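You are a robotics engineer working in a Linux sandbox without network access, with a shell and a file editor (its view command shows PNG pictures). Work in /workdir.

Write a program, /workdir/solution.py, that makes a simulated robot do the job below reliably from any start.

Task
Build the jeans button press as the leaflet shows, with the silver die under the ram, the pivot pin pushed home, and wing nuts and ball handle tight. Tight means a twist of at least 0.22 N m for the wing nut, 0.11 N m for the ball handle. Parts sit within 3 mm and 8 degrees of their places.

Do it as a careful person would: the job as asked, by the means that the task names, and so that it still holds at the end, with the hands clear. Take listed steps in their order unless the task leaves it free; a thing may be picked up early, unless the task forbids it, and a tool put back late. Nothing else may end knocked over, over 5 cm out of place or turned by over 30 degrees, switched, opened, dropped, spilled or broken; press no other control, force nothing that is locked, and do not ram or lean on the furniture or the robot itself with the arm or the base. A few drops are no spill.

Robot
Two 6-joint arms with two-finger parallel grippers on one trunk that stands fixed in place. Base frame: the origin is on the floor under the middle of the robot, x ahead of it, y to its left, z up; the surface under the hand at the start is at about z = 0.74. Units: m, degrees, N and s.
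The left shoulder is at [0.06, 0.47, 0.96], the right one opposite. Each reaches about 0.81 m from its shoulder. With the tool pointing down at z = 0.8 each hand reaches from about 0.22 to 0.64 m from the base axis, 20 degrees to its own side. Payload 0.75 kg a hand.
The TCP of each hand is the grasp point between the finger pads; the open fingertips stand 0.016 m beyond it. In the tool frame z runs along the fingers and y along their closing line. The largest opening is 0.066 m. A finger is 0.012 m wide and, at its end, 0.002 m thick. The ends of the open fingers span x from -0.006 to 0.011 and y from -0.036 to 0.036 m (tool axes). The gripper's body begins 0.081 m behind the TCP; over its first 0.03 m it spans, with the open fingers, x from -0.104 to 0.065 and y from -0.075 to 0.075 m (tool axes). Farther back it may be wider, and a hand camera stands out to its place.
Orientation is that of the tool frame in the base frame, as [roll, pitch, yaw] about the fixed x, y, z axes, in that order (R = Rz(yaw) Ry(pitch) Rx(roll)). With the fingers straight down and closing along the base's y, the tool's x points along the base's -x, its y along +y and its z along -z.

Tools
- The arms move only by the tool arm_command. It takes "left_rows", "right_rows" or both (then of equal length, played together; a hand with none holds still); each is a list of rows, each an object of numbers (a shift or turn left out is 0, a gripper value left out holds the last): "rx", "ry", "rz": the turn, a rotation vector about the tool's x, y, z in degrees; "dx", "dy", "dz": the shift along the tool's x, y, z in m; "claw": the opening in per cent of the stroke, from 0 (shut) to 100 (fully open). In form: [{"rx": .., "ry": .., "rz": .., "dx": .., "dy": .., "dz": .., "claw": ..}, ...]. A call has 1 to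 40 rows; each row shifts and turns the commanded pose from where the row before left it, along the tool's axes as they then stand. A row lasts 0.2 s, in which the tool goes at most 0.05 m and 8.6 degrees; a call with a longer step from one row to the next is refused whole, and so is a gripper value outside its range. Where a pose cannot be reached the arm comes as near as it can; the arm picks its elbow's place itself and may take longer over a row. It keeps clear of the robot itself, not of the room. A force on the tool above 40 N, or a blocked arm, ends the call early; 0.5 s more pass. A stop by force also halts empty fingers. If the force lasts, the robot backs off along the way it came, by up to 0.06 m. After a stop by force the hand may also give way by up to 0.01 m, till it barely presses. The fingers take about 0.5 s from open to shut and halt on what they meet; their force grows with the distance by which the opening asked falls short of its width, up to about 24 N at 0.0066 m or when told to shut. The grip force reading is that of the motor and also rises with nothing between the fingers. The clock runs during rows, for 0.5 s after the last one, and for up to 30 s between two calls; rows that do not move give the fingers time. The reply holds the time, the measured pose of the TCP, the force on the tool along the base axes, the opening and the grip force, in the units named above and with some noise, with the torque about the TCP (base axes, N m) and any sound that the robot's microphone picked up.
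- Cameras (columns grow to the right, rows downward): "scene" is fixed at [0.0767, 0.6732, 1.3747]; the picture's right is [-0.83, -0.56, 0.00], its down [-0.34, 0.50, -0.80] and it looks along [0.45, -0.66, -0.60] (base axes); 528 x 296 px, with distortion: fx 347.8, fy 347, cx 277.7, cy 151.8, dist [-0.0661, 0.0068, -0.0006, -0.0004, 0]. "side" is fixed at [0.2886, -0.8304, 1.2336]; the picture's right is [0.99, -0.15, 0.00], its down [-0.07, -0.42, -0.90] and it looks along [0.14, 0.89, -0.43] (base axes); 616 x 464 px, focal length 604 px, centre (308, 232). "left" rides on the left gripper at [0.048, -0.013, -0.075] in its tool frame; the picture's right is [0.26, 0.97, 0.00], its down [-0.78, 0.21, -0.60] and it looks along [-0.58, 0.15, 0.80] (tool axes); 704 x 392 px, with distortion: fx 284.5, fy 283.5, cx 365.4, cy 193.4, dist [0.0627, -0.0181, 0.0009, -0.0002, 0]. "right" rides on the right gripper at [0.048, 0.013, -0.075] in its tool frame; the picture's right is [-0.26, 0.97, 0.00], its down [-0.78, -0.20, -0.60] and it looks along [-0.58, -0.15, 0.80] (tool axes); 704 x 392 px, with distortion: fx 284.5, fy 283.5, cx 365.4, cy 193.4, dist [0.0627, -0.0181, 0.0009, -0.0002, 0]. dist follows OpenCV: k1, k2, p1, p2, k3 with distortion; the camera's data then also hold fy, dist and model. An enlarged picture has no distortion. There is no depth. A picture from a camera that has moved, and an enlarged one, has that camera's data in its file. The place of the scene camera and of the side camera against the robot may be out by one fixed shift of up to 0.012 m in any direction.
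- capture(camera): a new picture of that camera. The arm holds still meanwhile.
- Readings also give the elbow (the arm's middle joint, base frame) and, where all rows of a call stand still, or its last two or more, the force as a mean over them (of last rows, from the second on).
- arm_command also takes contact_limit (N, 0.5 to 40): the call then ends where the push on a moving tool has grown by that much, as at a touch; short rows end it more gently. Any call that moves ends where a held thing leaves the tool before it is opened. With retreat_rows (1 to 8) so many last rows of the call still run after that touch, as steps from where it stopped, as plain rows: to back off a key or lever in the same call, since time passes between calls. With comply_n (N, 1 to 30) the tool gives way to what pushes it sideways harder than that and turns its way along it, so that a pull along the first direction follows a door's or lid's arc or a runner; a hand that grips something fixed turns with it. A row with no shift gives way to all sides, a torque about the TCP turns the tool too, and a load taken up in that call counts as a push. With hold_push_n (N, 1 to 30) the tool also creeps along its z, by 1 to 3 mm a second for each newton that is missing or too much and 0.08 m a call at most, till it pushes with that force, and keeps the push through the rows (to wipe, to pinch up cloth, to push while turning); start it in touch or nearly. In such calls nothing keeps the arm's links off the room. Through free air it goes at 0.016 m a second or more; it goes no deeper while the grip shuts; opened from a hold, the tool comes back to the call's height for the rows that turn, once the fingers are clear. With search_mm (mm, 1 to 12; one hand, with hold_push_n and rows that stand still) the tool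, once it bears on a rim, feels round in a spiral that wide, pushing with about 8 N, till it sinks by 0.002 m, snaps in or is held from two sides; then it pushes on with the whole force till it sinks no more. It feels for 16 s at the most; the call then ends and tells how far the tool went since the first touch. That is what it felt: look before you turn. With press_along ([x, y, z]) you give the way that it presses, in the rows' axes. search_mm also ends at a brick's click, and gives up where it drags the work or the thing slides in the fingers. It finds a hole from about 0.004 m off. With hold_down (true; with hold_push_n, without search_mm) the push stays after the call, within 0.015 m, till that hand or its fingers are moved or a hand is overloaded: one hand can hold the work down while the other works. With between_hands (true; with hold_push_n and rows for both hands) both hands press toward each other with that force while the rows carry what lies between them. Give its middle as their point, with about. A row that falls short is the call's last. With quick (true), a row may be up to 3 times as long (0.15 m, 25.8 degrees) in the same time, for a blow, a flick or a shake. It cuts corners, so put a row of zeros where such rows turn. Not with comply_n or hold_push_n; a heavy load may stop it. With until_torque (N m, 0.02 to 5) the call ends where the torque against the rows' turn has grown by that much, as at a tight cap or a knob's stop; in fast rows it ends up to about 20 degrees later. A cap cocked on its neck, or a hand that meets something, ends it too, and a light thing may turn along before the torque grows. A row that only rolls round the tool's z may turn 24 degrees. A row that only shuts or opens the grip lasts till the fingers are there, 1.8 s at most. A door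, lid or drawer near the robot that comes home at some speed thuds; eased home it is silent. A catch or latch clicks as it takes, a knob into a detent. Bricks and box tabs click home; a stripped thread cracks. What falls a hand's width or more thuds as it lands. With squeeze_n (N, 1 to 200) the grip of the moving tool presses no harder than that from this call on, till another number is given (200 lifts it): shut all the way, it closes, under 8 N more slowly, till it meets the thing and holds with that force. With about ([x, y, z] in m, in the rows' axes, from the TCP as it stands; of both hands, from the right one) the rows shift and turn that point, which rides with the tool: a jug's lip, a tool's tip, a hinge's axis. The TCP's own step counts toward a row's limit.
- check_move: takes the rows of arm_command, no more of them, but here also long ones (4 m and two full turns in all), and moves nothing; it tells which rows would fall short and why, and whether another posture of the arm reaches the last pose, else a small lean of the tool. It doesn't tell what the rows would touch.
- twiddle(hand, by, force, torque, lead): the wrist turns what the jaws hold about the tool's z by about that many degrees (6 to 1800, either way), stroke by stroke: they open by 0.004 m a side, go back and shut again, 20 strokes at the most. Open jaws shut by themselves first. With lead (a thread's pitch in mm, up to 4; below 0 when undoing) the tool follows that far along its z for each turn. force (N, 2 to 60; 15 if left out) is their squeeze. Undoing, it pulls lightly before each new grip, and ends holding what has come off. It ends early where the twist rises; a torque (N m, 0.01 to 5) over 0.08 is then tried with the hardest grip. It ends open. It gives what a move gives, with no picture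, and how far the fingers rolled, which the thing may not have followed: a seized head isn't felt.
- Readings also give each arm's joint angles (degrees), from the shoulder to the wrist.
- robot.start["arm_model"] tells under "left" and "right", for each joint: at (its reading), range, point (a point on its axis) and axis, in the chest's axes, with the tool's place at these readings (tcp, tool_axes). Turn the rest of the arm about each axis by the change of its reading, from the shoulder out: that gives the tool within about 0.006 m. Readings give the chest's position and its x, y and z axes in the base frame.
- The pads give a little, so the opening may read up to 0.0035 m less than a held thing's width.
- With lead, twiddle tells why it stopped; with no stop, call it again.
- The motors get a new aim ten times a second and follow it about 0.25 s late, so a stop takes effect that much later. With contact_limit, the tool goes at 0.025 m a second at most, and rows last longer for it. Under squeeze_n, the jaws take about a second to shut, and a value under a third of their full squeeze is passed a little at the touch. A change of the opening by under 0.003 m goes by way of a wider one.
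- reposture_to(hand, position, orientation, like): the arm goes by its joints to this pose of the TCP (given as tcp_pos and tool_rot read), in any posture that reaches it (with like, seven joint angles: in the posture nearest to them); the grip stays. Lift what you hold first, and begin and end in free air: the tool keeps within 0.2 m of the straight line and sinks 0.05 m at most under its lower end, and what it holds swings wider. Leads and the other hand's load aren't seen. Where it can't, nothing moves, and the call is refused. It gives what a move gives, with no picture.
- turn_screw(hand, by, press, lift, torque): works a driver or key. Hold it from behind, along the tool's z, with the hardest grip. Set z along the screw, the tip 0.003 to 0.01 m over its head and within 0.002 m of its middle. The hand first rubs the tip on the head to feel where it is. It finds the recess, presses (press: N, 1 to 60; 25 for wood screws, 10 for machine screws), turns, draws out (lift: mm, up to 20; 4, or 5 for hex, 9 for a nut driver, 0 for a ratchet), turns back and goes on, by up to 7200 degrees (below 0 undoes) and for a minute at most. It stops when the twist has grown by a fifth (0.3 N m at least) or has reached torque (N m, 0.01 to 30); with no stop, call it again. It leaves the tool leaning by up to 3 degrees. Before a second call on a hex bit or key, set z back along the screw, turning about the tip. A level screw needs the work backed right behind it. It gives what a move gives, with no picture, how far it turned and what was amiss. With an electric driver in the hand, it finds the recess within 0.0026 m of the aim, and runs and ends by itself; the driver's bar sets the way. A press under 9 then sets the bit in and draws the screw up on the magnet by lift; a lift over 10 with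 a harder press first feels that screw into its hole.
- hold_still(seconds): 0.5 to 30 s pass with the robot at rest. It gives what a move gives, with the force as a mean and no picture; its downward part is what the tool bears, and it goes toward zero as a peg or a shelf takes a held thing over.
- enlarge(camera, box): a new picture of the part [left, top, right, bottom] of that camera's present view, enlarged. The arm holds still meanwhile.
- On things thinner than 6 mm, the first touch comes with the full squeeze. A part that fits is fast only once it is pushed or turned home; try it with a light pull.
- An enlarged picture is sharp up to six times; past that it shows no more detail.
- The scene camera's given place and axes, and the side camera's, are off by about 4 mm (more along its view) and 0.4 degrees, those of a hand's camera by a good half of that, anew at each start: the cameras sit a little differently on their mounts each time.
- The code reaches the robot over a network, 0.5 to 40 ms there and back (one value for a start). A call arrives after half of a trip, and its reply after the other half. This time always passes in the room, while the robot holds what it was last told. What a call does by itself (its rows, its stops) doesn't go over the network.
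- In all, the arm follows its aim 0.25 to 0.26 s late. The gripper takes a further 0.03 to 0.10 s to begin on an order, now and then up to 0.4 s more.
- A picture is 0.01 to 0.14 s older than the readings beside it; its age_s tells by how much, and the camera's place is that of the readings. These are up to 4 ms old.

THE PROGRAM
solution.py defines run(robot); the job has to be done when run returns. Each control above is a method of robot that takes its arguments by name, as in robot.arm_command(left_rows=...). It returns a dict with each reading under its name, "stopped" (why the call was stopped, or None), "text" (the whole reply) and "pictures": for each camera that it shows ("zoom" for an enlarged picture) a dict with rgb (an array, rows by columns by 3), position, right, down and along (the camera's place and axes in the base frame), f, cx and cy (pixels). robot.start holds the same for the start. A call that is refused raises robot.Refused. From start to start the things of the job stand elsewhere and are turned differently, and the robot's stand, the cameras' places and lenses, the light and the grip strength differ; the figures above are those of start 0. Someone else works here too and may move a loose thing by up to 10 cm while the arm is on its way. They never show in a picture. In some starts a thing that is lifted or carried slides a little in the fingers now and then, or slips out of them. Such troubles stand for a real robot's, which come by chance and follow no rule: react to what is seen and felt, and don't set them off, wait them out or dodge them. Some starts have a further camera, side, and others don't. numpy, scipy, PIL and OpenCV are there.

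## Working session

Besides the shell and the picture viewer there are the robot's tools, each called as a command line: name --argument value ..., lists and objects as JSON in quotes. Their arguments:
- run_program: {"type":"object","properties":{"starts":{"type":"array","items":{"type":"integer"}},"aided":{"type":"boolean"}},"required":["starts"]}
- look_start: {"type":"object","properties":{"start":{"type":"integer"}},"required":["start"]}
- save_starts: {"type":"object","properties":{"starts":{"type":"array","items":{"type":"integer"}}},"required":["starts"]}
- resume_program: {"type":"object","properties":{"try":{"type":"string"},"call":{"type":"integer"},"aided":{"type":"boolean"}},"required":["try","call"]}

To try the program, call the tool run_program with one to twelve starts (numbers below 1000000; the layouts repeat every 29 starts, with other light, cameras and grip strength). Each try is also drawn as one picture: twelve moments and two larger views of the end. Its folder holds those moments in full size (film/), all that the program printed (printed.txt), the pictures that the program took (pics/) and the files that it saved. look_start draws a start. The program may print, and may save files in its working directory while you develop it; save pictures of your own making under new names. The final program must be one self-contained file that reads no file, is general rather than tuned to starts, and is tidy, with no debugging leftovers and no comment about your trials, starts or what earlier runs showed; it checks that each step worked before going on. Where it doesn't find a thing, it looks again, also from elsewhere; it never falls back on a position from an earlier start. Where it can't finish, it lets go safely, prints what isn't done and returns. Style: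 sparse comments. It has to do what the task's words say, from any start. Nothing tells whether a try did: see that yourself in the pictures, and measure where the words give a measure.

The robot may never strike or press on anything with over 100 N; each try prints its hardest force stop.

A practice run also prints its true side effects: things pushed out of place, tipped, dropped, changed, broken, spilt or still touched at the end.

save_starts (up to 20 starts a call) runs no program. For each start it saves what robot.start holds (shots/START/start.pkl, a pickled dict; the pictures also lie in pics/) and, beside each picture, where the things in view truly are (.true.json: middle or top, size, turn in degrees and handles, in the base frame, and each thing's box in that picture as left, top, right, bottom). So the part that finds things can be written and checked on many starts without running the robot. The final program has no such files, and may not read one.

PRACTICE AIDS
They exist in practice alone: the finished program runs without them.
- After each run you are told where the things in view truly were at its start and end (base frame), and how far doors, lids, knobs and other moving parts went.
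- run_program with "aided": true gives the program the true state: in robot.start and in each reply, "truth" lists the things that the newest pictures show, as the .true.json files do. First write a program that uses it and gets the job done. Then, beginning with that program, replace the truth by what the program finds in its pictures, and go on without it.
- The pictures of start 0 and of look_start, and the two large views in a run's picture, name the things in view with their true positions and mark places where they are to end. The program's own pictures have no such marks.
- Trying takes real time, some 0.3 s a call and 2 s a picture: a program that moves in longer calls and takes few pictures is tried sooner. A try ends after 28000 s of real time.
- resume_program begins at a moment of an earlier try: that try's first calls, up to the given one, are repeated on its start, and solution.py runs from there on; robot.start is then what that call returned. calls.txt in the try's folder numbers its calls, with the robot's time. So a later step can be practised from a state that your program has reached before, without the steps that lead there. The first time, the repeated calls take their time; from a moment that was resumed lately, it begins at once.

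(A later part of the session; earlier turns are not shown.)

```bash
cd /workdir && cat src/scene.py src/plan.py
```

```text
class Setback(Exception):
    """A step did not work and has to be taken up again."""


X, Y, Z = (1, 0, 0), (0, 1, 0), (0, 0, 1)
# Where a part is gripped: centre, closing axis, width, how far the fingertips reach past the centre (mm), and a price.
GRIPS = {
    'frame': [((28, 0, 132), X, 27.4, 10, 0), ((28, 0, 132), Y, 26, 10, 0)],
    'washer': [((0, 0, 1), Y, 18, 2.5, 0)],
    'wing nut': [((0, 0, 12.5), X, 33.6, 5, 0), ((0, 0, 7), Y, 14, 3, 0), ((0, 0, 7), (1, 2, 0), 14, 3, 2), ((0, 0, 7), (-1, 2, 0), 14, 3, 2)],
    'silver die': [((0, 0, 19.5), Y, 22, 5, 0)],
    'brass die': [((0, 0, 19.5), Y, 18, 5, 0)],
    'black die': [((0, 0, 19.5), Y, 18, 5, 0)],
    'spring': [((0, 0, 17), Y, 18.4, 5, 0)],
    'ram': [((0, 0, 80), Y, 22, 6, 0)],
    'lever': [((10, 0, 12), Y, 11.6, 5.5, 0), ((10, 0, 9.3), Z, 18.6, 3, 1)],
    'pin': [((0, 0, 41), Y, 17, 4.5, 0)],
    'ball': [((0, 0, 20.6), Y, 31.4, 7, 0)],
}
# The ways a part can rest on the table, as turns about its x and y (degrees).
RESTS = {
    'frame': [(0, 0), (85, 0), (-85, 0)],
    'washer': [(0, 0)],
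    'wing nut': [(0, 0), (121, 0), (180, 0)],
    'silver die': [(0, 0), (0, 90), (0, 180)],
    'brass die': [(0, 0), (0, 90), (0, 180)],
    'black die': [(0, 0), (0, 90), (0, 180)],
    'spring': [(0, 0), (0, 90)],
    'ram': [(0, 0), (0, 86), (0, 180)],
    'lever': [(0, 0), (90, 0), (-90, 0)],
    'pin': [(90, 0), (180, 0)],
    'ball': [(0, 0), (0, 69), (0, 180)],
}
# The ways a part may be put down between two grips, and their prices.
PAUSES = {
    'frame': [((0, 0), 0)], 'washer': [((0, 0), 3)], 'wing nut': [((0, 0), 0), ((121, 0), 3), ((22, 0), 2)],
    'silver die': [((0, 0), 1), ((0, 90), 1)], 'brass die': [((0, 0), 1), ((0, 90), 1)], 'black die': [((0, 0), 1), ((0, 90), 1)],
    'spring': [((0, 0), 0), ((0, 90), 2)], 'ram': [((0, 86), 0)], 'lever': [((0, 0), 0), ((90, 0), 2), ((-90, 0), 2)],
    'pin': [((90, 0), 0)], 'ball': [((0, 0), 0), ((0, 69), 3)],
}
SPINS = {'frame': 1, 'lever': 1, 'wing nut': 2}
ENTRY, LIFT = 0.04, 0.03


class Part:
    def __init__(self, kind, T=None):
        self.kind, self.shape, self.T = kind, SHAPES[kind], T
        self.built = False

    @property
    def centre(self):
        return apply(self.T, self.shape.middle)


class Scene:
    def __init__(self):
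        self.board, self.holders, self.base = Part('board'), Part('holders'), Part('base')
        self.parts = [Part(kind) for kind in ('frame', 'washer', 'washer', 'wing nut', 'wing nut', 'silver die', 'brass die',
                                              'black die', 'spring', 'ram', 'lever', 'pin', 'ball')]
        self.frame = self.parts[0]

    def things(self, *but):
        return [p for p in [self.holders, self.base] + self.parts if p.T is not None and p not in but]

    def points(self, *but):
        P = np.vstack([apply(p.T, p.shape.skin) for p in self.things(*but)])
        return P[P[:, 2] > BOARD_Z + 0.001]

    def level(self, P, rim=0.0):
        on_board = np.all(np.abs(P[..., :2] - self.board.T[:2, 3]) < np.add((0.21, 0.34), rim), -1)
        return np.where(on_board, BOARD_Z, TABLE_Z)

    def room(self, P):
        """The least gap between these points and the table, the leaflet behind the board, and the robot's stand."""
        leaflet = self.board.T[0, 3] + 0.222 + 0.45 * (P[:, 2] - TABLE_Z) - P[:, 0]
        return min((P[:, 2] - self.level(P, 0.002)).min(), leaflet.min(), np.maximum(P[:, 0] - 0.205, P[:, 2] - 0.86).min())

    def rest(self, kind, way, yaw, place):
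        """The pose of a part that rests with its middle over this place."""
        shape, R = SHAPES[kind], rot_z(yaw) @ rot(np.radians([*way, 0]))
        x, y = np.asarray(place)[:2] - (R @ shape.middle)[:2]
        return pose(R, [x, y, self.level(np.asarray(place)) - (shape.corners @ R[2]).min()])


class Space:
    """The free room for one arm, among the given points."""

    def __init__(self, scene, arm, points):
        self.scene, self.arm, self.points = scene, arm, points
        self.high = points[points[:, 2] > 0.82]
        self.palm = palm(-arm.sign)

    def gap(self, T, opening, held=None):
        local = apply(inv(T), self.points)
        local = local[(np.abs(local - (-0.02, 0, -0.11)) < (0.115, 0.1, 0.155)).all(1)]
        gap = 0.025
        for shape, spare, near in ((fingers(round(opening * 1000)), 0, (local[:, 2] > -0.1) & (np.abs(local[:, 0]) < 0.055)),
                                   (self.palm, 0.005, local[:, 2] < -0.045)):
            gap = min(gap, self.scene.room(apply(T, shape.corners)) - spare)
            if near.any():
                gap = min(gap, shape.gap(local[near]).min() - spare)
        if held is not None:
            gap = min(gap, self.gap_of(held[0], T @ held[1]))
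        return gap

    def gap_of(self, shape, T, table=True):
        local = apply(inv(T), self.points)
        local = local[np.abs(local - shape.middle).max(1) < shape.radius + 0.02]
        return min(self.scene.room(apply(T, shape.corners)) if table else 1, shape.gap(local).min() if len(local) else 1)

    def forearm(self, q):
        elbow, wrist = self.arm.chain.frames(q)[2][2:4] + self.arm.errors[12:]
        if not len(self.high):
            return 1.0
        share = np.clip((self.high - elbow) @ (wrist - elbow) / 0.09, 0, 1)
        return np.linalg.norm(self.high - elbow - share[:, None] * (wrist - elbow), axis=1).min() - 0.045

    def route(self, start, goal, opening, held=None, margin=0.018):
        """Joint waypoints that keep clear of everything, or None."""
        arm = self.arm

        def gap(q):
            return min(self.gap(arm.fk(q), opening, held), self.forearm(q))

        ends = [(arm.fk(q), min(gap(q), 0.004) - 0.0015) for q in (start, goal)]

        def free(q):
            T = arm.fk(q)
            need = min([margin] + [least + 0.12 * np.linalg.norm(T[:3, 3] - E[:3, 3]) for E, least in ends])
            return T[0, 3] > 0.17 and T[1, 3] * arm.sign > -0.36 and gap(q) >= need

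        def clear(a, b):
            count = 2 + int(np.abs(b - a) @ (0.7, 0.7, 0.5, 0.25, 0.25, 0.12) / 0.012)
            return all(free(a + (b - a) * k / count) for k in sorted(range(1, count + 1), key=lambda k: -(k & -k)))

        def exits(q):
            T, found = arm.fk(q), []
            for back, up in ((0, 0), (0, 0.04), (0.04, 0), (0, 0.09), (0.09, 0)):
                out = arm.ik(shifted(T, UP * up - T[:3, 2] * back), q)
                if out is None or np.abs(out - q).max() > 0.7 or (back + up and not clear(q, out)):
                    continue
                path = [out] if back + up else []
                found.append((back + up, path))
                for _ in range(4):
                    out = out - np.radians([0, 7, 0, 0, 0, 0])
                    if not clear((path or [q])[-1], out):
                        break
                    found.append((back + up + (path and q[1] - out[1] or 0.12) * 0.5 + 0.01, (path[:1] if back + up else []) + [out]))
                    path = found[-1][1]
            return found

        if clear(start, goal):
            return [goal]
        pairs = sorted(itertools.product(exits(start), exits(goal)), key=lambda p: p[0][0] + p[1][0])
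        for (_, out), (_, home) in pairs[:150]:
            if clear((out or [start])[-1], (home or [goal])[-1]):
                return out + home[::-1] + [goal]
        return None


class Hold:
    """One way to have a part in the fingers; G is the part's pose in the tool's frame."""

    def __init__(self, arm, kind, grip, pitch, flip):
        centre, axis, width, depth, self.price = grip
        y = unit(axis)
        z = rot(y * pitch) @ ((0, 1, 0) if y[2] else -UP)
        R = np.column_stack([np.cross(y * flip, z), y * flip, z])
        self.G = inv(pose(R, (centre - R @ (3.2, 0, 16.5 - depth)) / 1000))
        self.arm, self.kind, self.grip, self.pitch, self.flip = arm, kind, grip, pitch, flip
        self.centre, self.width = np.divide(centre, 1000), width / 1000
        self.corners = np.vstack([fingers(round(width) + 6).corners, palm(-arm.sign).corners])

    def fits(self):
        own, shut = apply(self.G, SHAPES[self.kind].skin), fingers(round(self.width * 1000) + 3)
        return min(shape.gap(own + (0, 0, back)).min() for shape in (shut, palm(-self.arm.sign)) for back in (0, 0.01, 0.025)) > 0


def holds(arm, kind):
    pitches = range(-170 if kind in ('frame', 'lever') else 0, 181, 10)
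    return [Hold(arm, kind, grip, pitch * DEG, flip) for grip in GRIPS[kind] for pitch in pitches for flip in (1, -1)]


def strain(arm, T, near=None):
    """How awkward one pose or many are for fine work; about 1 near a limit."""
    q, stretch, spare = arm.solve(T, near)
    bend, rise = np.abs(q[..., 4]), T[..., 2, 2]
    cost = ((np.maximum(np.maximum(stretch - 0.54, 0.27 - stretch), 0) / 0.045) ** 2 + (np.maximum(30 * DEG - bend, 0) / (18 * DEG)) ** 2
            + (np.maximum(14 * DEG - spare, 0) / (10 * DEG)) ** 2 + 0.5 * (1 + rise) + 0.05 * q[..., 3] ** 2)
    return np.where((bend < 5 * DEG) | (spare < 1 * DEG) | (stretch > 0.595) | (stretch < 0.16) | (rise > 0.2), np.inf, cost)


class Stance:
    """The arm with a hold on a part that lies at P: it comes along its fingers and leaves by rise, or the other way round."""

    def __init__(self, hold, P, rise, slack):
        self.hold, self.P, self.rise, self.opening = hold, P, rise, hold.width + 2 * slack
        self.T = P @ inv(hold.G)
        self.entry, self.lifted = shifted(self.T, -self.T[:3, 2] * ENTRY), shifted(self.T, rise)
        self.q = hold.arm.solve(self.T)[0]
        self.q_entry, self.q_lifted = (hold.arm.ik(T, self.q) for T in (self.entry, self.lifted))

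    def widen(self, lying):
        """Opens the fingers so far that they pass a part that lies askew; False if they cannot."""
        own = apply(inv(self.T) @ lying, SHAPES[self.hold.kind].skin)
        while self.opening < STROKE - 0.002:
            if min(fingers(round(self.opening * 1000)).gap(own + (0, 0, back)).min() for back in (0, 0.008, 0.02)) > 0.003:
                return True
            self.opening += 0.003
        return False

    def price(self, space):
        """What narrow gaps and an awkward way in or out cost."""
        hold = self.hold
        if not hold.fits or any(q is None or np.abs(q - self.q).max() > 0.8 for q in (self.q_entry, self.q_lifted)):
            return math.inf
        gap = space.forearm(self.q)
        for T, opening in ((self.T, self.opening), (self.T, hold.width), (self.entry, self.opening),
                           (between(self.T, self.entry, 0.4), self.opening), (self.lifted, hold.width)):
            gap = min(gap, space.gap(T, opening))
            if gap < 0.0003:
                return math.inf
        return 1.5 * (max(0.006 - gap, 0) / 0.005) ** 2 + 0.3 * min(float(strain(hold.arm, self.lifted, self.q)), 10)


class Station:
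    """A place where a part is picked up or put down: the poses that will do, and the cost of each hold on each."""

    def __init__(self, P, rise, spins, slack, price=0.0, seat=None):
        self.P, self.rise, self.slack, self.price, self.seat = P, np.asarray(rise, float), slack, price, seat
        self.poses = [P @ pose(rot_z(2 * math.pi * k / spins)) for k in range(spins)]
        self.prices, self.plain = [0.0] * spins, spins
        self.stances = {}

    def loosen(self, askew=False):
        """Adds grips that are a little high; with askew also those that turn the lever as the fingers shut."""
        for height in (0.0015, 0.003):
            self.poses += [shifted(P, UP * height) for P in self.poses[:self.plain]]
            self.prices += [0.8 + 500 * height] * self.plain
        centre = apply(self.P, np.divide(GRIPS['lever'][0][0], 1000))
        for yaw, roll, height in itertools.product((0, -15, 15, -25, 25, -35, 35, -45, 45) * askew, (0, -8, 8, -16, 16, -24, 24), (0, 2)):
            P = turned(turned(self.P, centre, self.P[:3, 0] * roll * DEG), centre, UP * yaw * DEG)
            self.poses.append(shifted(P, UP * (height + abs(roll) / 10) / 1000))
            self.prices.append(1 + (yaw / 25) ** 2 + (roll / 14) ** 2 + height)
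        return self

    def rate(self, grips, spaces):
        self.spaces, self.costs = spaces, []
        for arm, group in itertools.groupby(grips, lambda hold: hold.arm):
            group = list(group)
            T = np.array(self.poses)[None] @ np.array([inv(hold.G) for hold in group])[:, None]
            cost = strain(arm, T) + np.array([hold.price for hold in group])[:, None] + self.prices
            lowest = (T[..., 2, :3] @ np.array([hold.corners.T for hold in group])).min(-1) + T[..., 2, 3]
            cost[lowest < spaces[arm].scene.level(self.P[:3, 3])] = np.inf
            if self.seat:
                ray = T[..., :3, :3] @ unit((0, 0, 0.012) - arm.lens[:3, 3])
                cost += 0.8 * (1 - np.abs(ray @ unit(self.rise)))
            self.costs.append(cost)
        self.costs = np.vstack(self.costs)
        return self

    def check(self, grips, h):
        """Checks the cheapest pose for a hold against the room; returns its stance if that had been done before."""
        k, hold = int(self.costs[h].argmin()), grips[h]
        if (h, k) in self.stances:
            return self.stances[h, k]
        space = self.spaces[hold.arm]
        stance = self.stances[h, k] = Stance(hold, self.poses[k], self.rise, self.slack)
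        if k >= 3 * self.plain and not (stance.widen(self.P) and space.gap_of(SHAPES[hold.kind], stance.P, False) > 0.004):
            self.costs[h, k] = math.inf
        else:
            self.costs[h, k] += stance.price(space)
        if self.seat and self.costs[h, k] < math.inf:
            self.costs[h, k] += self.seat(stance, space)
        return None


def cheapest_chain(stations, grips, fewest, most):
    """The cost of the best way from the first station to the last in so many legs, and its first pick and put."""
    least = np.array([station.costs.min(1) for station in stations])
    prices, last = np.array([station.price for station in stations]), len(stations) - 1
    while True:
        spent, layers = np.r_[0, np.full(last, np.inf)], []
        for legs in range(1, most + 1):
            picked = spent[:, None] + least
            put = picked.min(0) + least + prices[:, None]
            layers.append((put[last].min() if legs >= fewest else math.inf, picked.argmin(0), put.argmin(1)))
            spent = np.r_[np.inf, put[1:last].min(1), np.inf]
        count = int(np.argmin([layer[0] for layer in layers]))
        if layers[count][0] == math.inf:
            return math.inf, None, None
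        chain, k = [], last
        for _, source, hold in layers[count::-1]:
            chain += [(k, hold[k]), (source[hold[k]], hold[k])]
            k = chain[-1][0]
        for k, h in chain[:1] + chain[:0:-1]:
            if stations[k].check(grips, h) is None:
                least[k, h] = stations[k].costs[h].min()
                break
        else:
            return (layers[count][0], *(stations[k].check(grips, h) for k, h in chain[:-3:-1]))


def free_stations(scene, kind, space):
    """Stations on free parts of the board at which a part can be put down to be gripped anew."""
    x0, y0 = scene.board.T[:2, 3]
    found = []
    for xs, ys in itertools.product(((-0.17, -0.14, -0.11), (-0.08, -0.04, 0, 0.04), (0.09, 0.12)),
                                    ((-0.26, -0.23, -0.2, -0.17), (-0.12, -0.09, -0.06), (-0.03, 0, 0.03), (0.06, 0.09, 0.12),
                                     (0.17, 0.2, 0.23, 0.26))):
        room, place = max((np.linalg.norm(space.points[:, :2] - (x0 + x, y0 + y), axis=1).min(), (x0 + x, y0 + y)) for x in xs for y in ys)
        if room < 0.024:
            continue
        for way, price in PAUSES[kind]:
            count = 1 if way == (0, 0) and kind not in SPINS else 18
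            for yaw in np.arange(count) * 2 * math.pi / count:
                P = scene.rest(kind, way, yaw, place)
                if np.all(scene.level(apply(P, SHAPES[kind].corners), -0.005) == BOARD_Z) and space.gap_of(SHAPES[kind], P, False) > 0.012:
                    station = Station(P, UP * LIFT, SPINS.get(kind, 12 if count > 1 else 24), 0.005, 2.5 + price + 0.02 / room)
                    found.append(station.loosen() if price > 2 else station)
    return found


def plan_transfer(scene, arms, part, goal, coming=None):
    """The first pick and put on a part's way to the goal station, and whether that put is the last.

    With coming, the points of what is yet to be built: the move that gets the part out from behind it, or None if it can stay.
    """
    points = scene.points(part)
    now = {arm: Space(scene, arm, points) for arm in arms}
    later = now if coming is None else {arm: Space(scene, arm, np.vstack([points, coming])) for arm in arms}
    grips = [hold for arm in arms for hold in holds(arm, part.kind)]

    def start(spaces):
        return Station(part.T, UP * LIFT, SPINS.get(part.kind, 24), 0.005).loosen(part.kind == 'lever').rate(grips, spaces)

    first = start(later)
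    cost, pick, put = cheapest_chain([first, goal.rate(grips, later)], grips, 1, 1)
    if cost > 5.5:
        pauses = [station.rate(grips, later) for station in free_stations(scene, part.kind, later[arms[0]])]
        cost, pick, put = cheapest_chain([first] + pauses + [goal], grips, 1, 3)
        if coming is not None:
            sooner, pick, put = cheapest_chain([start(now)] + pauses + [goal], grips, 2, 3)
            note('stage?', part.kind, cost, sooner)
            if sooner < cost - 0.2:
                return pick, put, False
    if coming is not None:
        return None
    if pick is None:
        raise Setback('no way to grip the ' + part.kind)
    note('plan', part.kind, pick.hold.arm.side, pick.hold.grip[:2], round(pick.hold.pitch / DEG), pick.hold.flip, cost, put in goal.stances.values())
    return pick, put, put in goal.stances.values()
```

```bash
cd /workdir && cat src/job.py src/devlog.py exp/aided.py exp/e12.py tools.py
```

```text
MASS = {'frame': 0.35, 'ram': 0.1, 'lever': 0.1}
PARK = (0.24, 0.52, 1.05)


class Seat:
    """Where a part belongs on its target (mm), how deep it goes past the rim, and how far off it still finds its way in."""

    def __init__(self, kind, target, place, depth, capture, short=0.0, lead=(0, 0, 0), R=None):
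        self.kind, self.target, self.local = kind, target, at(np.eye(4), *place, R)
        self.depth, self.capture, self.short, self.lead = depth / 1000, capture / 1000, short / 1000, np.divide(lead, 1000)
        self.part = None

    @property
    def P(self):
        return self.target.T @ self.local

    @property
    def way(self):
        return -self.P[:3, 2]

    def station(self, judge=lambda stance, space: 0.0):
        spins = 1 if SPINS.get(self.kind) == 1 else 24
        return Station(shifted(self.P, -self.way * self.short), -self.way * (self.depth - self.short + 0.012), spins, 0.003, seat=judge)


class Builder:
    def __init__(self, robot):
        self.robot = robot
        self.arms = [Arm(robot, side) for side in ('left', 'right')]
        self.scene = scene = Scene()
        base, frame, lever = scene.base, scene.frame, scene.parts[10]
        self.seats = (
            [Seat('frame', base, (5, 13, 20), 19, 1.3)]
            + [Seat('washer', base, (x, 13, 29.9), 9.1, 1.6, 4.5) for x in (-80, 90)]
            + [Seat('wing nut', base, (x, 13, 31.9), 7.1, 1.4, 5) for x in (-80, 90)]
            + [Seat('silver die', frame, (-30, 0, 0.5), 9.4, 1.2), Seat('brass die', base, (-45, -35, 10.6), 9.4, 1.2),
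               Seat('black die', base, (15, -35, 10.6), 9.4, 1.2), Seat('spring', frame, (-30.2, 0, 109), 6, 1.8),
               Seat('ram', frame, (-30.2, 0, 60.3), 74, 1.8), Seat('lever', frame, (-40.2, 0, 148.2), 21.8, 0.9, lead=(68, 0, 0)),
               Seat('pin', frame, (28, 17.6, 158.2), 31, 1.4, R=rot([math.pi / 2, 0, 0])), Seat('ball', lever, (-72, 0, 7.7), 8.3, 1.4, 6)])

    def space(self, arm, *but):
        return Space(self.scene, arm, self.scene.points(*but))

    def go(self, arm, q, opening=None):
        part, G = arm.held or (None, None)
        space = self.space(arm, part)
        if not arm.in_step:
            arm.resync()
        path = space.route(arm.q, q, max(arm.width, opening or 0), part and (part.shape, G))
        if path is None:
            stash(noway=(arm.side, arm.q, q, arm.width, opening, part and (part.kind, G)), errors=arm.errors, parts=[(p.kind, p.T) for p in self.scene.things(part)])
            raise Setback('no free way')
        note('go', arm.side, len(path), np.degrees(q))
        arm.parked = False
        arm.drive(path, pace=0.025 if part else 0.04, opening=opening, corners=True)
        if np.abs(arm.q - q).max() > 4 * DEG:
            note('  MISS', (arm.tool[:3, 3] - arm.fk(q)[:3, 3]) * 1e3, np.degrees(arm.q - q))
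            if np.linalg.norm(arm.tool[:3, 3] - arm.fk(q)[:3, 3]) > 0.01:
                arm.resync(q)

    def parking(self, arm):
        return arm.ik(pose(tool_axes(0.3 * arm.sign, 0), np.multiply(PARK, (1, arm.sign, 1))))

    def use(self, arm):
        for other in self.arms:
            if other is not arm and not other.parked:
                self.go(other, self.parking(other))
                other.parked = True

    def blockers(self, part, eye):
        found, ray = [], part.centre - eye
        for other in self.scene.things(part):
            share = np.clip((other.centre - eye) @ ray / (ray @ ray), 0, 1)
            if np.linalg.norm(other.centre - eye - share * ray) < other.shape.radius + part.shape.radius:
                found.append((other.shape, other.T, -0.0002))
        return found

    def refit(self, part, views, prior, reach=0.004, **options):
        views = [view for view in views if view]
        T, share, count = fit_shape(views, part.shape, part.T, prior, reach, self.blockers(part, views[0].T[:3, 3]), **options)
        pivot = options.get('pivot', part.shape.middle)
        note('  fit', part.kind, (apply(T, pivot) - apply(part.T, pivot)) * 1e3, np.degrees(rotvec(T[:3, :3] @ part.T[:3, :3].T)), share, count)
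        stash(kind=part.kind, T0=part.T, T=T, views=[(v.T, v.n) for v in views])
        return T, share, count

    def pick(self, part, stance):
        hold, arm = stance.hold, stance.hold.arm
        self.use(arm)
        self.go(arm, stance.q_entry, min(max(hold.width + 0.024, stance.opening), STROKE))
        offset = inv(part.T) @ stance.P
        view = arm.zoom(apply(part.T, part.shape.corners))
        part.T, share, count = self.refit(part, [view], leeway((3, 3, 0.4), (0.3, 0.3, 8)))
        if part.kind not in SPINS:
            part.T = matched(part.T, stance.P @ inv(offset))
        P = part.T @ offset
        T = P @ inv(hold.G)
        self.reach(arm, T, stance.opening)
        arm.jaws(0)
        note('  width', arm.width * 1e3, 'of', hold.width * 1e3, 'off', apply(inv(T), arm.tool[:3, 3]) * 1e3)
        if not hold.width - 0.005 < arm.width < hold.width + 0.003:
            raise Setback('missed the ' + part.kind)
        lying = part.T if part.kind == 'lever' else matched(part.T, P)
        slip = apply(inv(arm.tool) @ lying, hold.centre) - apply(hold.G, hold.centre)
        arm.held, arm.load = (part, shifted(hold.G, slip * (1, 0, 1))), MASS.get(part.kind, 0.02)
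        arm.slide(shifted(arm.tool, stance.rise), pace=0.008)

    def reach(self, arm, T, opening):
        """Brings the open fingers round a part."""
        arm.slide(shifted(T, -T[:3, 2] * 0.02), pace=0.015, opening=opening)
        arm.slide(shifted(T, -T[:3, 2] * 0.002), pace=0.006)
        arm.settle(T)

    def gauge(self, arm, hold, around=0.005):
        """Measures how the part sits in the fingers."""
        part, G = arm.held
        view = arm.zoom(apply(arm.tool @ G, part.shape.corners), around)
        part.T = view.tool @ G
        prior = leeway((1.5, 0.3, 1.5), (1.5, 4, 1.5), view.tool[:3, :3])
        part.T, share, count = self.refit(part, [view], prior, 0.003, pivot=hold.centre)
        arm.held = part, inv(view.tool) @ part.T
        return view

    def aim(self, arm, target, point):
        """Measures where the target lies as this arm sees it."""
        whole, near, pivot = arm.look(), arm.zoom([point], 0.03), apply(inv(target.T), point)
        target.T = self.refit(target, [whole], leeway((3, 3, 0.7), (0.2, 0.2, 2)), 0.007, count=400, pivot=pivot)[0]
        target.T, share, count = self.refit(target, [whole, near], leeway((1, 1, 0.7), (0.2, 0.2, 1)), 0.0015, count=500, pivot=pivot)

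    def feed(self, arm, seat, P, sure=0.0025):
        """Feeds the held part in past the rim, trying nearby places till it goes in; returns the place that worked."""
        way, G = seat.way, arm.held[1]
        point, side = apply(G, seat.lead), np.linalg.svd([way])[2][1:]
        rim = apply(P, seat.lead) - way * seat.depth
        spots = np.stack(np.meshgrid(*[np.arange(-12, 13) * 0.0003] * 2), -1).reshape(-1, 2)
        near = np.exp(-(np.linalg.norm(spots[:, None] - spots, axis=2) / seat.capture) ** 4)
        chance = (1 + np.sum(spots ** 2, 1) / 0.001 ** 2) ** -2.5
        for attempt in range(8):
            offset = spots[np.argmax(near @ chance)] @ side
            T = shifted(P @ inv(G), offset - way * seat.depth)
            if attempt:
                arm.slide(shifted(arm.tool, -way * 0.008), pace=0.008)
            arm.slide(shifted(T, -way * 0.004), pace=0.004)
            owed, trace = 0.0, []
            for _ in range(16):
                miss = rim + offset - apply(arm.tool, point)
                gap, aside = miss @ way, side @ miss @ side
                trace.append('(%.1f %.1f %.1f)' % (*(side @ miss * 1e3), gap * 1e3))
                if gap < -sure or (owed > 0.0028 and gap < 0.003):
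                    break
                step = 0.0013 if np.linalg.norm(aside) < 0.5 * seat.capture or gap < -0.001 else np.clip(gap - 0.0015, 0.0003, 0.001)
                before = apply(arm.tool, point)
                due = arm.nudge(aside * 0.8 + way * step, point, way, gap > 0.002)
                owed = max(0.0, owed + (due - apply(arm.tool, point) + before) @ way)
            note('  feed', side @ offset * 1e3, ' '.join(trace), 'owed', owed * 1e3)
            if gap < -sure:
                return shifted(P, offset)
            chance *= 1 - 0.85 * np.exp(-(np.linalg.norm(spots - side @ (offset - aside), axis=1) / seat.capture) ** 4)
        raise Setback('the %s does not go in' % seat.kind)

    def press(self, arm, P, way, lead=(0, 0, 0), beyond=0.0015, force=0.003):
        """Moves the held part on toward P till it is there or stuck; returns how far it is short."""
        point, owed, trace = apply(arm.held[1], lead), 0.0, []
        for _ in range(40):
            before = apply(arm.tool, point)
            miss = apply(P, lead) - before
            gap = miss @ way
            trace.append('%.1f/%.1f' % (gap * 1e3, np.linalg.norm(miss - way * gap) * 1e3))
            if gap < 0.0005 - beyond or owed > force:
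                break
            due = arm.nudge(0.6 * (miss - way * gap) + way * np.clip(0.6 * gap, 0.0015, 0.006), point, way, False)
            owed = max(0.0, owed + (due - apply(arm.tool, point) + before) @ way)
        note('  press', ' '.join(trace), 'owed', owed * 1e3)
        return gap

    def release(self, arm, opening):
        part, G = arm.held
        part.T, arm.held, arm.load = arm.tool @ G, None, 0.0
        arm.jaws(opening)
        arm.slide(shifted(arm.tool, -arm.tool[:3, 2] * ENTRY), pace=0.012)

    def put_down(self, part, stance):
        hold, arm = stance.hold, stance.hold.arm
        self.go(arm, stance.q_lifted)
        self.gauge(arm, hold)
        G = arm.held[1]
        P = stance.P if part.kind in SPINS else matched(stance.P, arm.tool @ G)
        arm.slide(shifted(P @ inv(G), UP * 0.004), pace=0.006)
        self.press(arm, P, -UP, hold.centre, 0.001, 0.002)
        self.release(arm, stance.opening)
        part.T = P
        part.T = self.refit(part, [arm.zoom(apply(P, part.shape.corners))], leeway((3, 3, 0.4), (0.3, 0.3, 8)))[0]

    def fetch(self, part, seat, judge=lambda stance, space: 0.0):
        """Brings the part to just before its seat; returns the stance there and the pose to go to."""
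        for _ in range(5):
            pick, put, last = plan_transfer(self.scene, self.arms, part, seat.station(judge))
            self.pick(part, pick)
            if last:
                break
            self.put_down(part, put)
        arm = put.hold.arm
        self.go(arm, put.q_lifted)
        self.gauge(arm, put.hold)
        self.aim(arm, seat.target, apply(seat.P, seat.lead) - seat.way * seat.depth)
        return put, seat.P if SPINS.get(part.kind) == 1 else matched(seat.P, part.T)

    def insert(self, part, seat):
        put, P = self.fetch(part, seat)
        arm = put.hold.arm
        P = self.feed(arm, seat, P)
        self.press(arm, shifted(P, -seat.way * seat.short), seat.way, seat.lead, 0 if seat.short else 0.0015)
        self.release(arm, put.opening)
        part.T = matched(seat.P, P) if part.kind not in SPINS else seat.P
        part.T, share, count = self.refit(part, [arm.zoom(apply(part.T, part.shape.corners), 0.01)], leeway(1, 1), 0.003)
        tell(part.kind)


import pickle as _pk, time as _tm, traceback as _tb
_LOG = []


def note(*a):
    _LOG.append(f'[{ROBOT.n}] ' + ' '.join(np.array2string(x, precision=1, suppress_small=True, max_line_width=200) if isinstance(x, np.ndarray) else f'{x:.3g}' if isinstance(x, float) else str(x) for x in a))


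_STASH = []


def stash(**k):
    _STASH.append(dict(k, n=ROBOT.n))


_seen0 = Arm._seen
def _seen1(self, picture):
    v = _seen0(self, picture); v.n = ROBOT.n
    return v
Arm._seen = _seen1

NAMES = {'press base': 'base', 'press frame': 'frame', 'button die': 'silver die', 'rivet die': 'brass die', 'eyelet die': 'black die', 'return spring': 'spring', 'press ram': 'ram', 'press lever': 'lever', 'pivot pin': 'pin', 'ball handle': 'ball', 'washer': 'washer', 'wing nut': 'wing nut'}


def tell(*kinds):
    """true places relative to the base, in the frame's axes (mm)"""
    b = ROBOT.known.get('press base')
    if not b: return
    for t in ROBOT.truth or []:
        if NAMES.get(t['name']) in kinds:
            d = (np.array(t['centre']) - b['centre']) * 1e3
            d = rot_z(-np.radians(b['yaw'])) @ d - (5, 13, 1)
            note('   TRUE', NAMES[t['name']], d, 'yaw', t['yaw'] - b['yaw'], 'tilt', t.get('tilt'), '| base', np.array(b['centre']) * 1e3, b['yaw'])


def checkpoint(b, name):
    S = dict(n=ROBOT.n, arms=[{k: v for k, v in a.__dict__.items() if k not in ('robot', 'chain', 'held', 'blank')} for a in b.arms],
             held=[a.held and (b.scene.parts.index(a.held[0]), a.held[1]) for a in b.arms],
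             parts=[{k: v for k, v in p.__dict__.items() if k != 'shape'} for p in [b.scene.board, b.scene.holders, b.scene.base] + b.scene.parts],
             start=ROBOT.start0, known=ROBOT.known)
    _pk.dump(S, open(f'state_{name}.pkl', 'wb')); note('checkpoint', name)


def restore(robot, path):
    S = _pk.load(open(path, 'rb')); now = robot.start
    robot.start = robot.start0 = S['start']; robot.known = S['known']; robot.n = S['n']
    b = Builder(robot)
    for a, d, h in zip(b.arms, S['arms'], S['held']):
        a.__dict__.update(d); a.held = h and (b.scene.parts[h[0]], h[1])
    for p, d in zip([b.scene.board, b.scene.holders, b.scene.base] + b.scene.parts, S['parts']): p.__dict__.update(d)
    return b


class Logged:
    def __init__(self, robot):
        self._r = robot; self.start = self.start0 = robot.start; self.Refused = robot.Refused; self.log = []; self.n = 0
        self.log.append((0, 'start', {}, self._slim(robot.start))); self.truth = robot.start.get('truth'); self.clock = 0
        self.known = {t['name']: t for t in self.truth or []}; self.all = list(self.truth or []); self.last = None
    def _slim(self, r):
        o = {k: v for k, v in r.items() if k != 'pictures'}
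        o['pictures'] = {k: {a: b for a, b in p.items() if a != 'rgb'} for k, p in r.get('pictures', {}).items()}
        return o
    def __getattr__(self, name):
        f = getattr(self._r, name)
        def call(**kw):
            r = f(**kw)
            self.n += 1
            self.log.append((self.n, name, kw, self._slim(r)))
            if 'truth' in r and r.get('pictures'):
                self.truth = r['truth']; self.known.update({t['name']: t for t in self.truth}); self.all += self.truth
            self.clock = r.get('clock', self.clock)
            if 'left_force' in r: self.last = r
            extra = [l for l in r['text'].split('\n') if l and not l.startswith(('clock', 'left_', 'right_', 'chest', 'left j', 'right j', 'truth'))] if 'clock' in r else []
            if extra or r.get('stopped'): note('   >>', name, r.get('stopped'), ' | '.join(extra)[:400])
            return r
        return call
    def save(self):
        _pk.dump(self.log, open('log.pkl', 'wb')); _pk.dump(_STASH, open('stash.pkl', 'wb')); open('notes.txt', 'w').write('\n'.join(_LOG) + '\n')


def run(robot):
    global ROBOT
    ROBOT = Logged(robot)
    try: main(ROBOT)
    except Exception: note(_tb.format_exc()); print(_tb.format_exc()[-600:])
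    finally:
        note('cpu', _tm.process_time(), 'clock', ROBOT.clock); ROBOT.save()


def survey_pose(arm, x, y, spin):
    point = np.array([x, y, BOARD_Z])
    for slant, yaw, distance in itertools.product((12, 20, 28, 36, 44), (0, 15, 30), (0.31, 0.35, 0.39)):
        T = arm.facing(point, distance, -yaw * DEG * arm.sign, slant * DEG, spin * DEG * arm.sign)
        q = arm.ik(T, reach=0.58)
        if q is not None and T[2, 3] > 0.97:
            return q


def setup(robot):
    b = Builder(robot); sc = b.scene
    for arm in b.arms:
        arm.resync()
        arm.drive([b.parking(arm)]); arm.parked = True
    c = np.array(robot.known['press base']['centre'])
    cw = np.array([round((c[0] + .013) / .02) * .02 - .013, round(c[1] / .02) * .02, BOARD_Z]); off = (cw - c) * (1, 1, 0)
    for arm in b.arms:
        views = []
        for x, y, spin in [(-.14, .22, 0), (.1, .2, 0), (.0, .0, 0), (-.14, 0, 0), (-.08, .05, 100), (-.03, .15, -110)]:
            q = survey_pose(arm, c[0] + x, c[1] + y * arm.sign, spin)
            if q is None: continue
            arm.drive([q], pace=0.045, rest=True)
            views += [arm.look(), arm.enlarged([176, 0, 528, 196])]
        arm.drive([b.parking(arm)], pace=0.045)
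        for v in views: arm.sight(v)
        arm.gauge_lens(views); arm.calibrate()
        views = [arm.locate(v) for v in views[1::2]]
        best = max((fit_shape(views, SHAPES['base'], pose(rot_z(-np.pi / 2), cw + [i * .02, j * .02, 0]), leeway([5, 5, 3], [.1, .1, 3]), 0.003, count=150)[1], i, j) for i in (-1, 0, 1) for j in (-1, 0, 1))
        arm.errors[12:14] -= np.array(best[1:]) * .02
        note(arm.side, len(arm.sightings), best, np.degrees(arm.errors[:6]), arm.errors[9:] * 1e3)
    sc.base.T = pose(rot_z(-np.pi / 2), cw); sc.board.T = sc.holders.T = pose(None, cw + (.003, 0, 0))
    seen = []
    for t in robot.all[::-1]:
        k = NAMES.get(t['name'])
        if not k or k == 'base' or any(u['name'] == t['name'] and np.linalg.norm(np.subtract(u['centre'], t['centre'])) < .01 for u in seen): continue
        seen.append(t)
        p = [p for p in sc.parts if p.kind == k and p.T is None][0]
        way = min(RESTS[k], key=lambda w: abs(max(np.abs(w)) - t['tilt'])) if k != 'pin' else (90, 0)
        p.T = sc.rest(k, way, np.radians(t['yaw']), t['centre'] + off)
        if k == 'washer': p.T[2, 3] += .008
    for a in (1, 3):
        if all(p.T is not None for p in sc.parts[a:a + 2]): sc.parts[a:a + 2] = sorted(sc.parts[a:a + 2], key=lambda p: -p.T[1, 3])
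    note('missing', [p.kind for p in sc.parts if p.T is None])
    return b


def main(robot):
    b = setup(robot); sc = b.scene
    checkpoint(b, 'survey')
    y = round(robot.known['press base']['centre'][1], 2)
    order = [0, 1, 2] if y in (-0.12, 0.08) else [0, 8, 9, 10] if y == -0.02 else [0, 5, 6, 7]
    for k in order:
        note('=====', sc.parts[k].kind)
        b.insert(sc.parts[k], b.seats[k])
        checkpoint(b, str(k))
import pickle,glob,json,sys,os
import numpy as np
from PIL import Image
def lib(*names,**consts):
    g=dict(consts)
    for n in names: exec(compile(open(n).read(),n,'exec'),g)
    g.update(consts)
    return g
def load_run(d):
    log=pickle.load(open(d+'/log.pkl','rb'))
    files=sorted([f for f in glob.glob(d+'/pics/*.png') if not os.path.basename(f).startswith('000')],key=lambda f:int(os.path.basename(f).split('_')[0]))
    out=[];k=0;last=log[0][3]
    for n,name,kw,r in log[1:]:
        if 'left_tcp_pos' in r: last=r
        for cam,p in r['pictures'].items():
            p=dict(p); p['file']=files[k]; k+=1
            out.append(dict(n=n,cam=kw.get('camera',cam),zoom=cam=='zoom',pic=p,state=last))
    return log,out
def rgb(p):
    p=dict(p); p['rgb']=np.array(Image.open(p['file']).convert('RGB')); return p

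class Fake:
    def __init__(self,start): self.start=start
def survey_views(g,d,upto=10**9):
    """arms and views of a run, with q of each picture"""
    log,out=load_run(d)
    start=dict(log[0][3]); start['pictures']={k:rgb(dict(p,file=f'{d}/pics/000_{k}.png')) for k,p in start['pictures'].items()}
    arms={s:g['Arm'](Fake(start),s) for s in ('left','right')}
    views=[]
    for o in out:
        if o['cam'] not in arms or o['n']>upto: continue
        a=arms[o['cam']]; a.take(o['state']); v=a._seen(rgb(o['pic'])); v.zoomed=o['zoom']; v.n=o['n']; views.append(v)
    truth={}
    for e in log:
        for t in e[3].get('truth',[]): truth.setdefault((t['name'],tuple(t['centre'])),t)
    return arms,views,list(truth.values()),start

def calibrated(g,s):
    c=pickle.load(open('tmp/cal9.pkl','rb'))[s]
    arms,views,truth,start=survey_views(g,f'runs/009_start{s}')
    for a in arms.values(): a.errors=c['errors'][a.side].copy(); a.calibrated=True
    for v in views:
        v.T=v.arm.camera(v.q,v.told); v.blockers=[(v.fingers,v.arm.fk(v.q),0.0005)]
    seen=[]
    for t in truth:
        t=dict(t); t['centre']=np.array(t['centre'])+c['off']
        if not any(u['name']==t['name'] and np.linalg.norm(u['centre']-t['centre'])<.01 for u in seen): seen.append(t)
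    return arms,views,seen,c['base'],start
```

View /workdir/start0/pics/000_side.png

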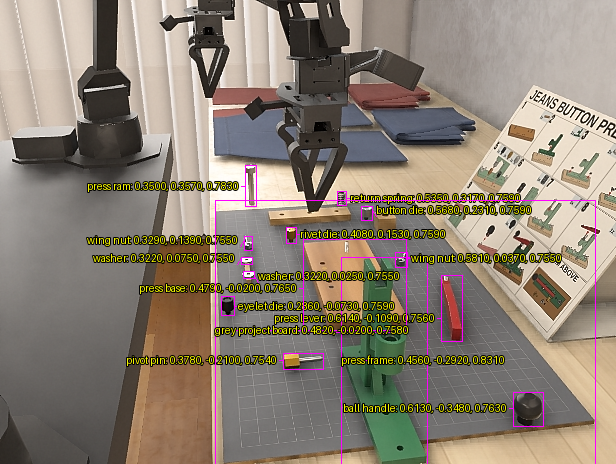

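View /workdir/start0/pics/000_scene.png

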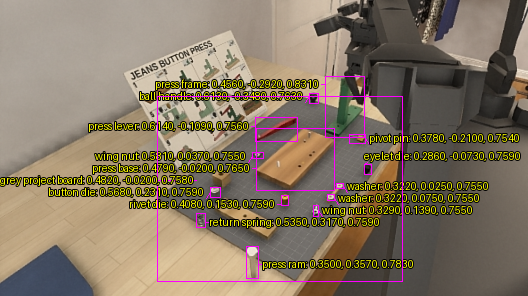

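```bash
cd /workdir && ls runs | tail -8 && cut -c1-330 runs/015_start2/notes.txt | head -70 && cat lg.py k3.py ov.py
```

```text
011_start2
012_start0
013_start0
014_start0
014_start2
015_start0
015_start13
015_start2
[24] left 12 (0.759546096847111, 0, 0) [-1.3  0.7 -1.4  3.6 -1.4 -0.7] [-0.3 -1.2  0.8 -2.   8.3 -3.2]
[44] right 12 (0.7252992977309975, -1, 0) [-0.6 -0.2 -0.2  1.8  2.  -0.4] [ 1.5 -1.5 -0.6 14.2  9.7  0.6]
[44] missing []
[44] checkpoint survey
[44] ===== frame
[44] plan frame right ((28, 0, 132), (0, 1, 0)) 40 1 0.467 True
[44] go right 2 [ 34.5  20.5 101.3 -50.1  39.2 -97. ]
[46]   fit frame [ 1.7 -1.   0.1] [-0.1 -0.1 -0.7] 0.712 153
[50]   width 26.7 of 26 off [ 0.8  0.  -0.4]
[51] go right 2 [ 38.5  42.3  59.1  35.1  55.7 114.1]
[54]   fit frame [-0.3  0.2  0.3] [ 2.4  0.2 -0.3] 0.734 116
[56]   fit base [0.5 1.3 1.3] [ 0.1  0.  -0. ] 0.924 139
[56]   fit base [0.  0.  0.5] [0. 0. 0.] 0.944 174
[73]   feed [0. 0.] (-3.3 -2.2 0.4) (0.3 2.1 0.2) (0.2 2.0 0.2) (0.2 1.8 0.1) (0.3 0.9 0.1) (0.2 0.7 0.2) (0.3 0.6 0.2) (0.6 0.5 0.2) (0.6 0.5 0.1) (0.6 0.4 0.1) (0.7 0.3 0.2) (0.8 -0.4 0.3) (0.8 -0.3 0.4) (0.6 -0.3 0.3) (0.6 -0.3 0.3) (-0.7 -1.4 -0.1) owed 0
[80]   feed [ 0.  -0.3] (-1.2 -3.1 0.5) (-0.6 -1.2 0.2) (-0.4 -1.2 0.3) (-0.1 -0.1 0.6) (-0.6 0.2 0.6) (-0.8 0.6 0.6) owed 3.42
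[98]   feed [-0.3  0. ] (0.1 -0.9 2.4) (1.2 1.5 3.6) (1.1 1.5 4.1) (0.1 0.5 4.0) (-0.0 0.5 4.8) (0.3 1.5 5.4) (0.3 -0.0 6.0) (-0.1 0.3 6.6) (-0.3 0.4 7.5) (-0.7 0.7 8.1) (0.0 1.2 8.7) (0.3 1.4 9.1) (-0.1 0.8 9.4) (0.6 0.7 9.9) (0.4 1.0 10.5) (0.4 1.2 11.0) owed 6.74
[106]   feed [-0.3  0.3] (-0.4 -4.4 1.6) (-0.9 -3.2 0.5) (-0.6 -2.7 0.2) (-1.2 -1.3 0.2) (-1.3 -1.3 0.2) (-1.6 -1.1 0.3) (-1.7 -1.0 0.4) owed 2.93
[124]   feed [-0.3  0.3] (-2.0 -2.7 2.0) (1.2 1.9 2.4) (1.0 2.0 2.9) (-0.4 0.7 3.1) (-0.4 0.8 3.6) (1.1 -0.1 4.3) (1.0 0.6 4.6) (0.6 0.3 5.1) (-0.6 -0.8 5.9) (-0.9 -0.3 6.4) (-0.3 0.7 6.9) (-0.5 0.8 7.2) (-0.1 0.9 7.4) (-0.0 0.7 7.7) (-0.2 0.7 8.2) (0.2 -0.2 8.6) owed 4.92
[137]   feed [0. 0.] (-2.7 -2.7 2.2) (-2.4 -0.9 2.0) (-1.7 -0.9 1.4) (-1.4 -0.9 1.2) (1.5 1.3 0.7) (1.7 1.2 0.4) (1.7 0.9 0.3) (1.4 0.8 0.4) (1.1 0.7 0.5) (-1.3 -1.4 -0.2) (-0.6 -1.5 -2.1) (-0.3 -1.5 -3.0) owed 0.26
[143]   press 16.0/1.6 8.2/1.7 3.4/1.5 1.5/1.5 0.6/2.7 0.6/2.8 0.6/4.0 owed 3.44
[146]   fit frame [-1.  -0.9 -0.6] [ 0.2 -0.2  0.1] 0.688 163
[146]    TRUE frame [ 1. -1. 85.] yaw 0 tilt 0 | base [479.  30. 765.] -90
[146] checkpoint 0
[146] ===== silver die
[146] plan silver die left ((0, 0, 19.5), (0, 1, 0)) 50 1 0.96 True
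[146] go right 1 [-19.3 -35.  123.5  -1.8  89.8  -2.2]
[147] go left 1 [ -4.9  49.6  77.5 -55.4  75.3 -55. ]
[149]   fit silver die [ 1.7 -1.  -1. ] [-0.  -0.1  2.1] 0.674 191
[156]   width 20.7 of 22 off [ 0.7  0.6 -0.3]
[157] Traceback (most recent call last):
  File "solution.py", line 1448, in run
    try: main(ROBOT)
         ~~~~^^^^^^^
  File "solution.py", line 1507, in main
    b.insert(sc.parts[k], b.seats[k])
    ~~~~~~~~^^^^^^^^^^^^^^^^^^^^^^^^^
  File "solution.py", line 1355, in insert
    put, P = self.fetch(part, seat)
             ~~~~~~~~~~^^^^^^^^^^^^
  File "solution.py", line 1349, in fetch
    self.go(arm, put.q_lifted)
    ~~~~~~~^^^^^^^^^^^^^^^^^^^
  File "solution.py", line 1199, in go
    raise Setback('no free way')
<run_path>.Setback: no free way

[157] cpu 6.85 clock 201
import pickle,sys,numpy as np
log=pickle.load(open(f'runs/{sys.argv[1]}/log.pkl','rb')); side=sys.argv[2]; a,b=int(sys.argv[3]),int(sys.argv[4])
for n,name,kw,r in log[a:b+1]:
    if side+'_tcp_pos' in r:
        rows=kw.get(side+'_rows',[]); d=np.sum([[x.get(k,0) for k in('dx','dy','dz')] for x in rows],0)*1e3 if rows else 0
        print(n,name[:7],len(rows),np.round(d,1),np.round(np.array(r[side+'_tcp_pos'])*1e3,1),r[side+'_tool_rot'],'F',r[side+'_force'],'M',r[side+'_ft_torque'],'w',r[side+'_gripper_width'],r[side+'_joint angles'] if len(sys.argv)>5 else '')
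from tools import *
g=lib('src/kin.py','src/cam.py','src/shapes.py','src/fit.py','src/arm.py'); globals().update(g)
np.set_printoptions(precision=2,suppress=True,linewidth=200)
def replay(d,side):
    log,out=load_run(d)
    start=dict(log[0][3]); start['pictures']={k:rgb(dict(p,file=f'{d}/pics/000_{k}.png')) for k,p in start['pictures'].items()}
    a=Arm(Fake(start),side); aim=a.told; res=[]
    for n,name,kw,r in log[1:]:
        if name=='reposture_to' and kw['hand']==side: aim=pose(Rotation.from_euler('xyz',kw['orientation'],degrees=True).as_matrix(),kw['position'])
        for row in kw.get(side+'_rows',[]):
            aim=aim@pose(rot(np.radians([row.get(k,0) for k in('rx','ry','rz')])),[row.get(k,0) for k in('dx','dy','dz')])
        if side+'_tcp_pos' in r:
            q0=a.q; a.take(r); qa=a.chain.solve(aim,a.q)[0]
            res.append((n,name,len(kw.get(side+'_rows',[])),a.q,a.q-q0,qa-a.q,r,a.told))
    return a,res
if __name__=='__main__':
    a,res=replay('runs/'+sys.argv[1],sys.argv[2])
    for n,name,k,q,dq,lag,r,T in res:
        if int(sys.argv[3])<=n<=int(sys.argv[4]) and k: print(n,k,'dq',np.degrees(dq),'lag',np.degrees(lag),'F',r[sys.argv[2]+'_force'],r[sys.argv[2]+'_tool_rot'])
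"""ov.py run n[,n..] [scale]: overlays of the fits made on pictures n"""
from tools import *
import cv2
g=lib('src/kin.py','src/cam.py','src/shapes.py','src/fit.py'); globals().update(g)
tiles=[]
for spec in sys.argv[1:]:
    run,ns=spec.split(':'); d='runs/'+run
    log,out=load_run(d); S=pickle.load(open(d+'/stash.pkl','rb'))
    n0=min([s['n'] for s in S]) ; shift=int(open(d+'/notes.txt').read().split(']')[0][1:]) if log[1][0]>1 else 0
    for n in map(int,ns.split(',')):
        o=[o for o in out if o['n']==n][0]; v=View(rgb(o['pic'])); im=v.rgb.copy()
        fits={}
        for s in S:
            for T,m in s.get('views',[]):
                if m==n: fits[s['kind']]=(s,T)
        for s,T in fits.values():
            v.T=T
            for P,c in ((s['T0'],(0,120,255)),(s['T'],(255,0,0))):
                _,px,_=edge_points(v,SHAPES[s['kind']],P,[],500)
                for p in px: cv2.circle(im,(int(p[0]*16),int(p[1]*16)),10,c,-1,cv2.LINE_AA,4)
        cv2.putText(im,f'{run} {n}',(5,14),0,.5,(255,255,0),1); tiles.append(cv2.resize(im,(704,392)))
while len(tiles)%2 and len(tiles)>1: tiles.append(tiles[0]*0)
Image.fromarray(np.vstack([np.hstack(tiles[i:i+2]) for i in range(0,len(tiles),2)])).save('tmp/ov.png')
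```

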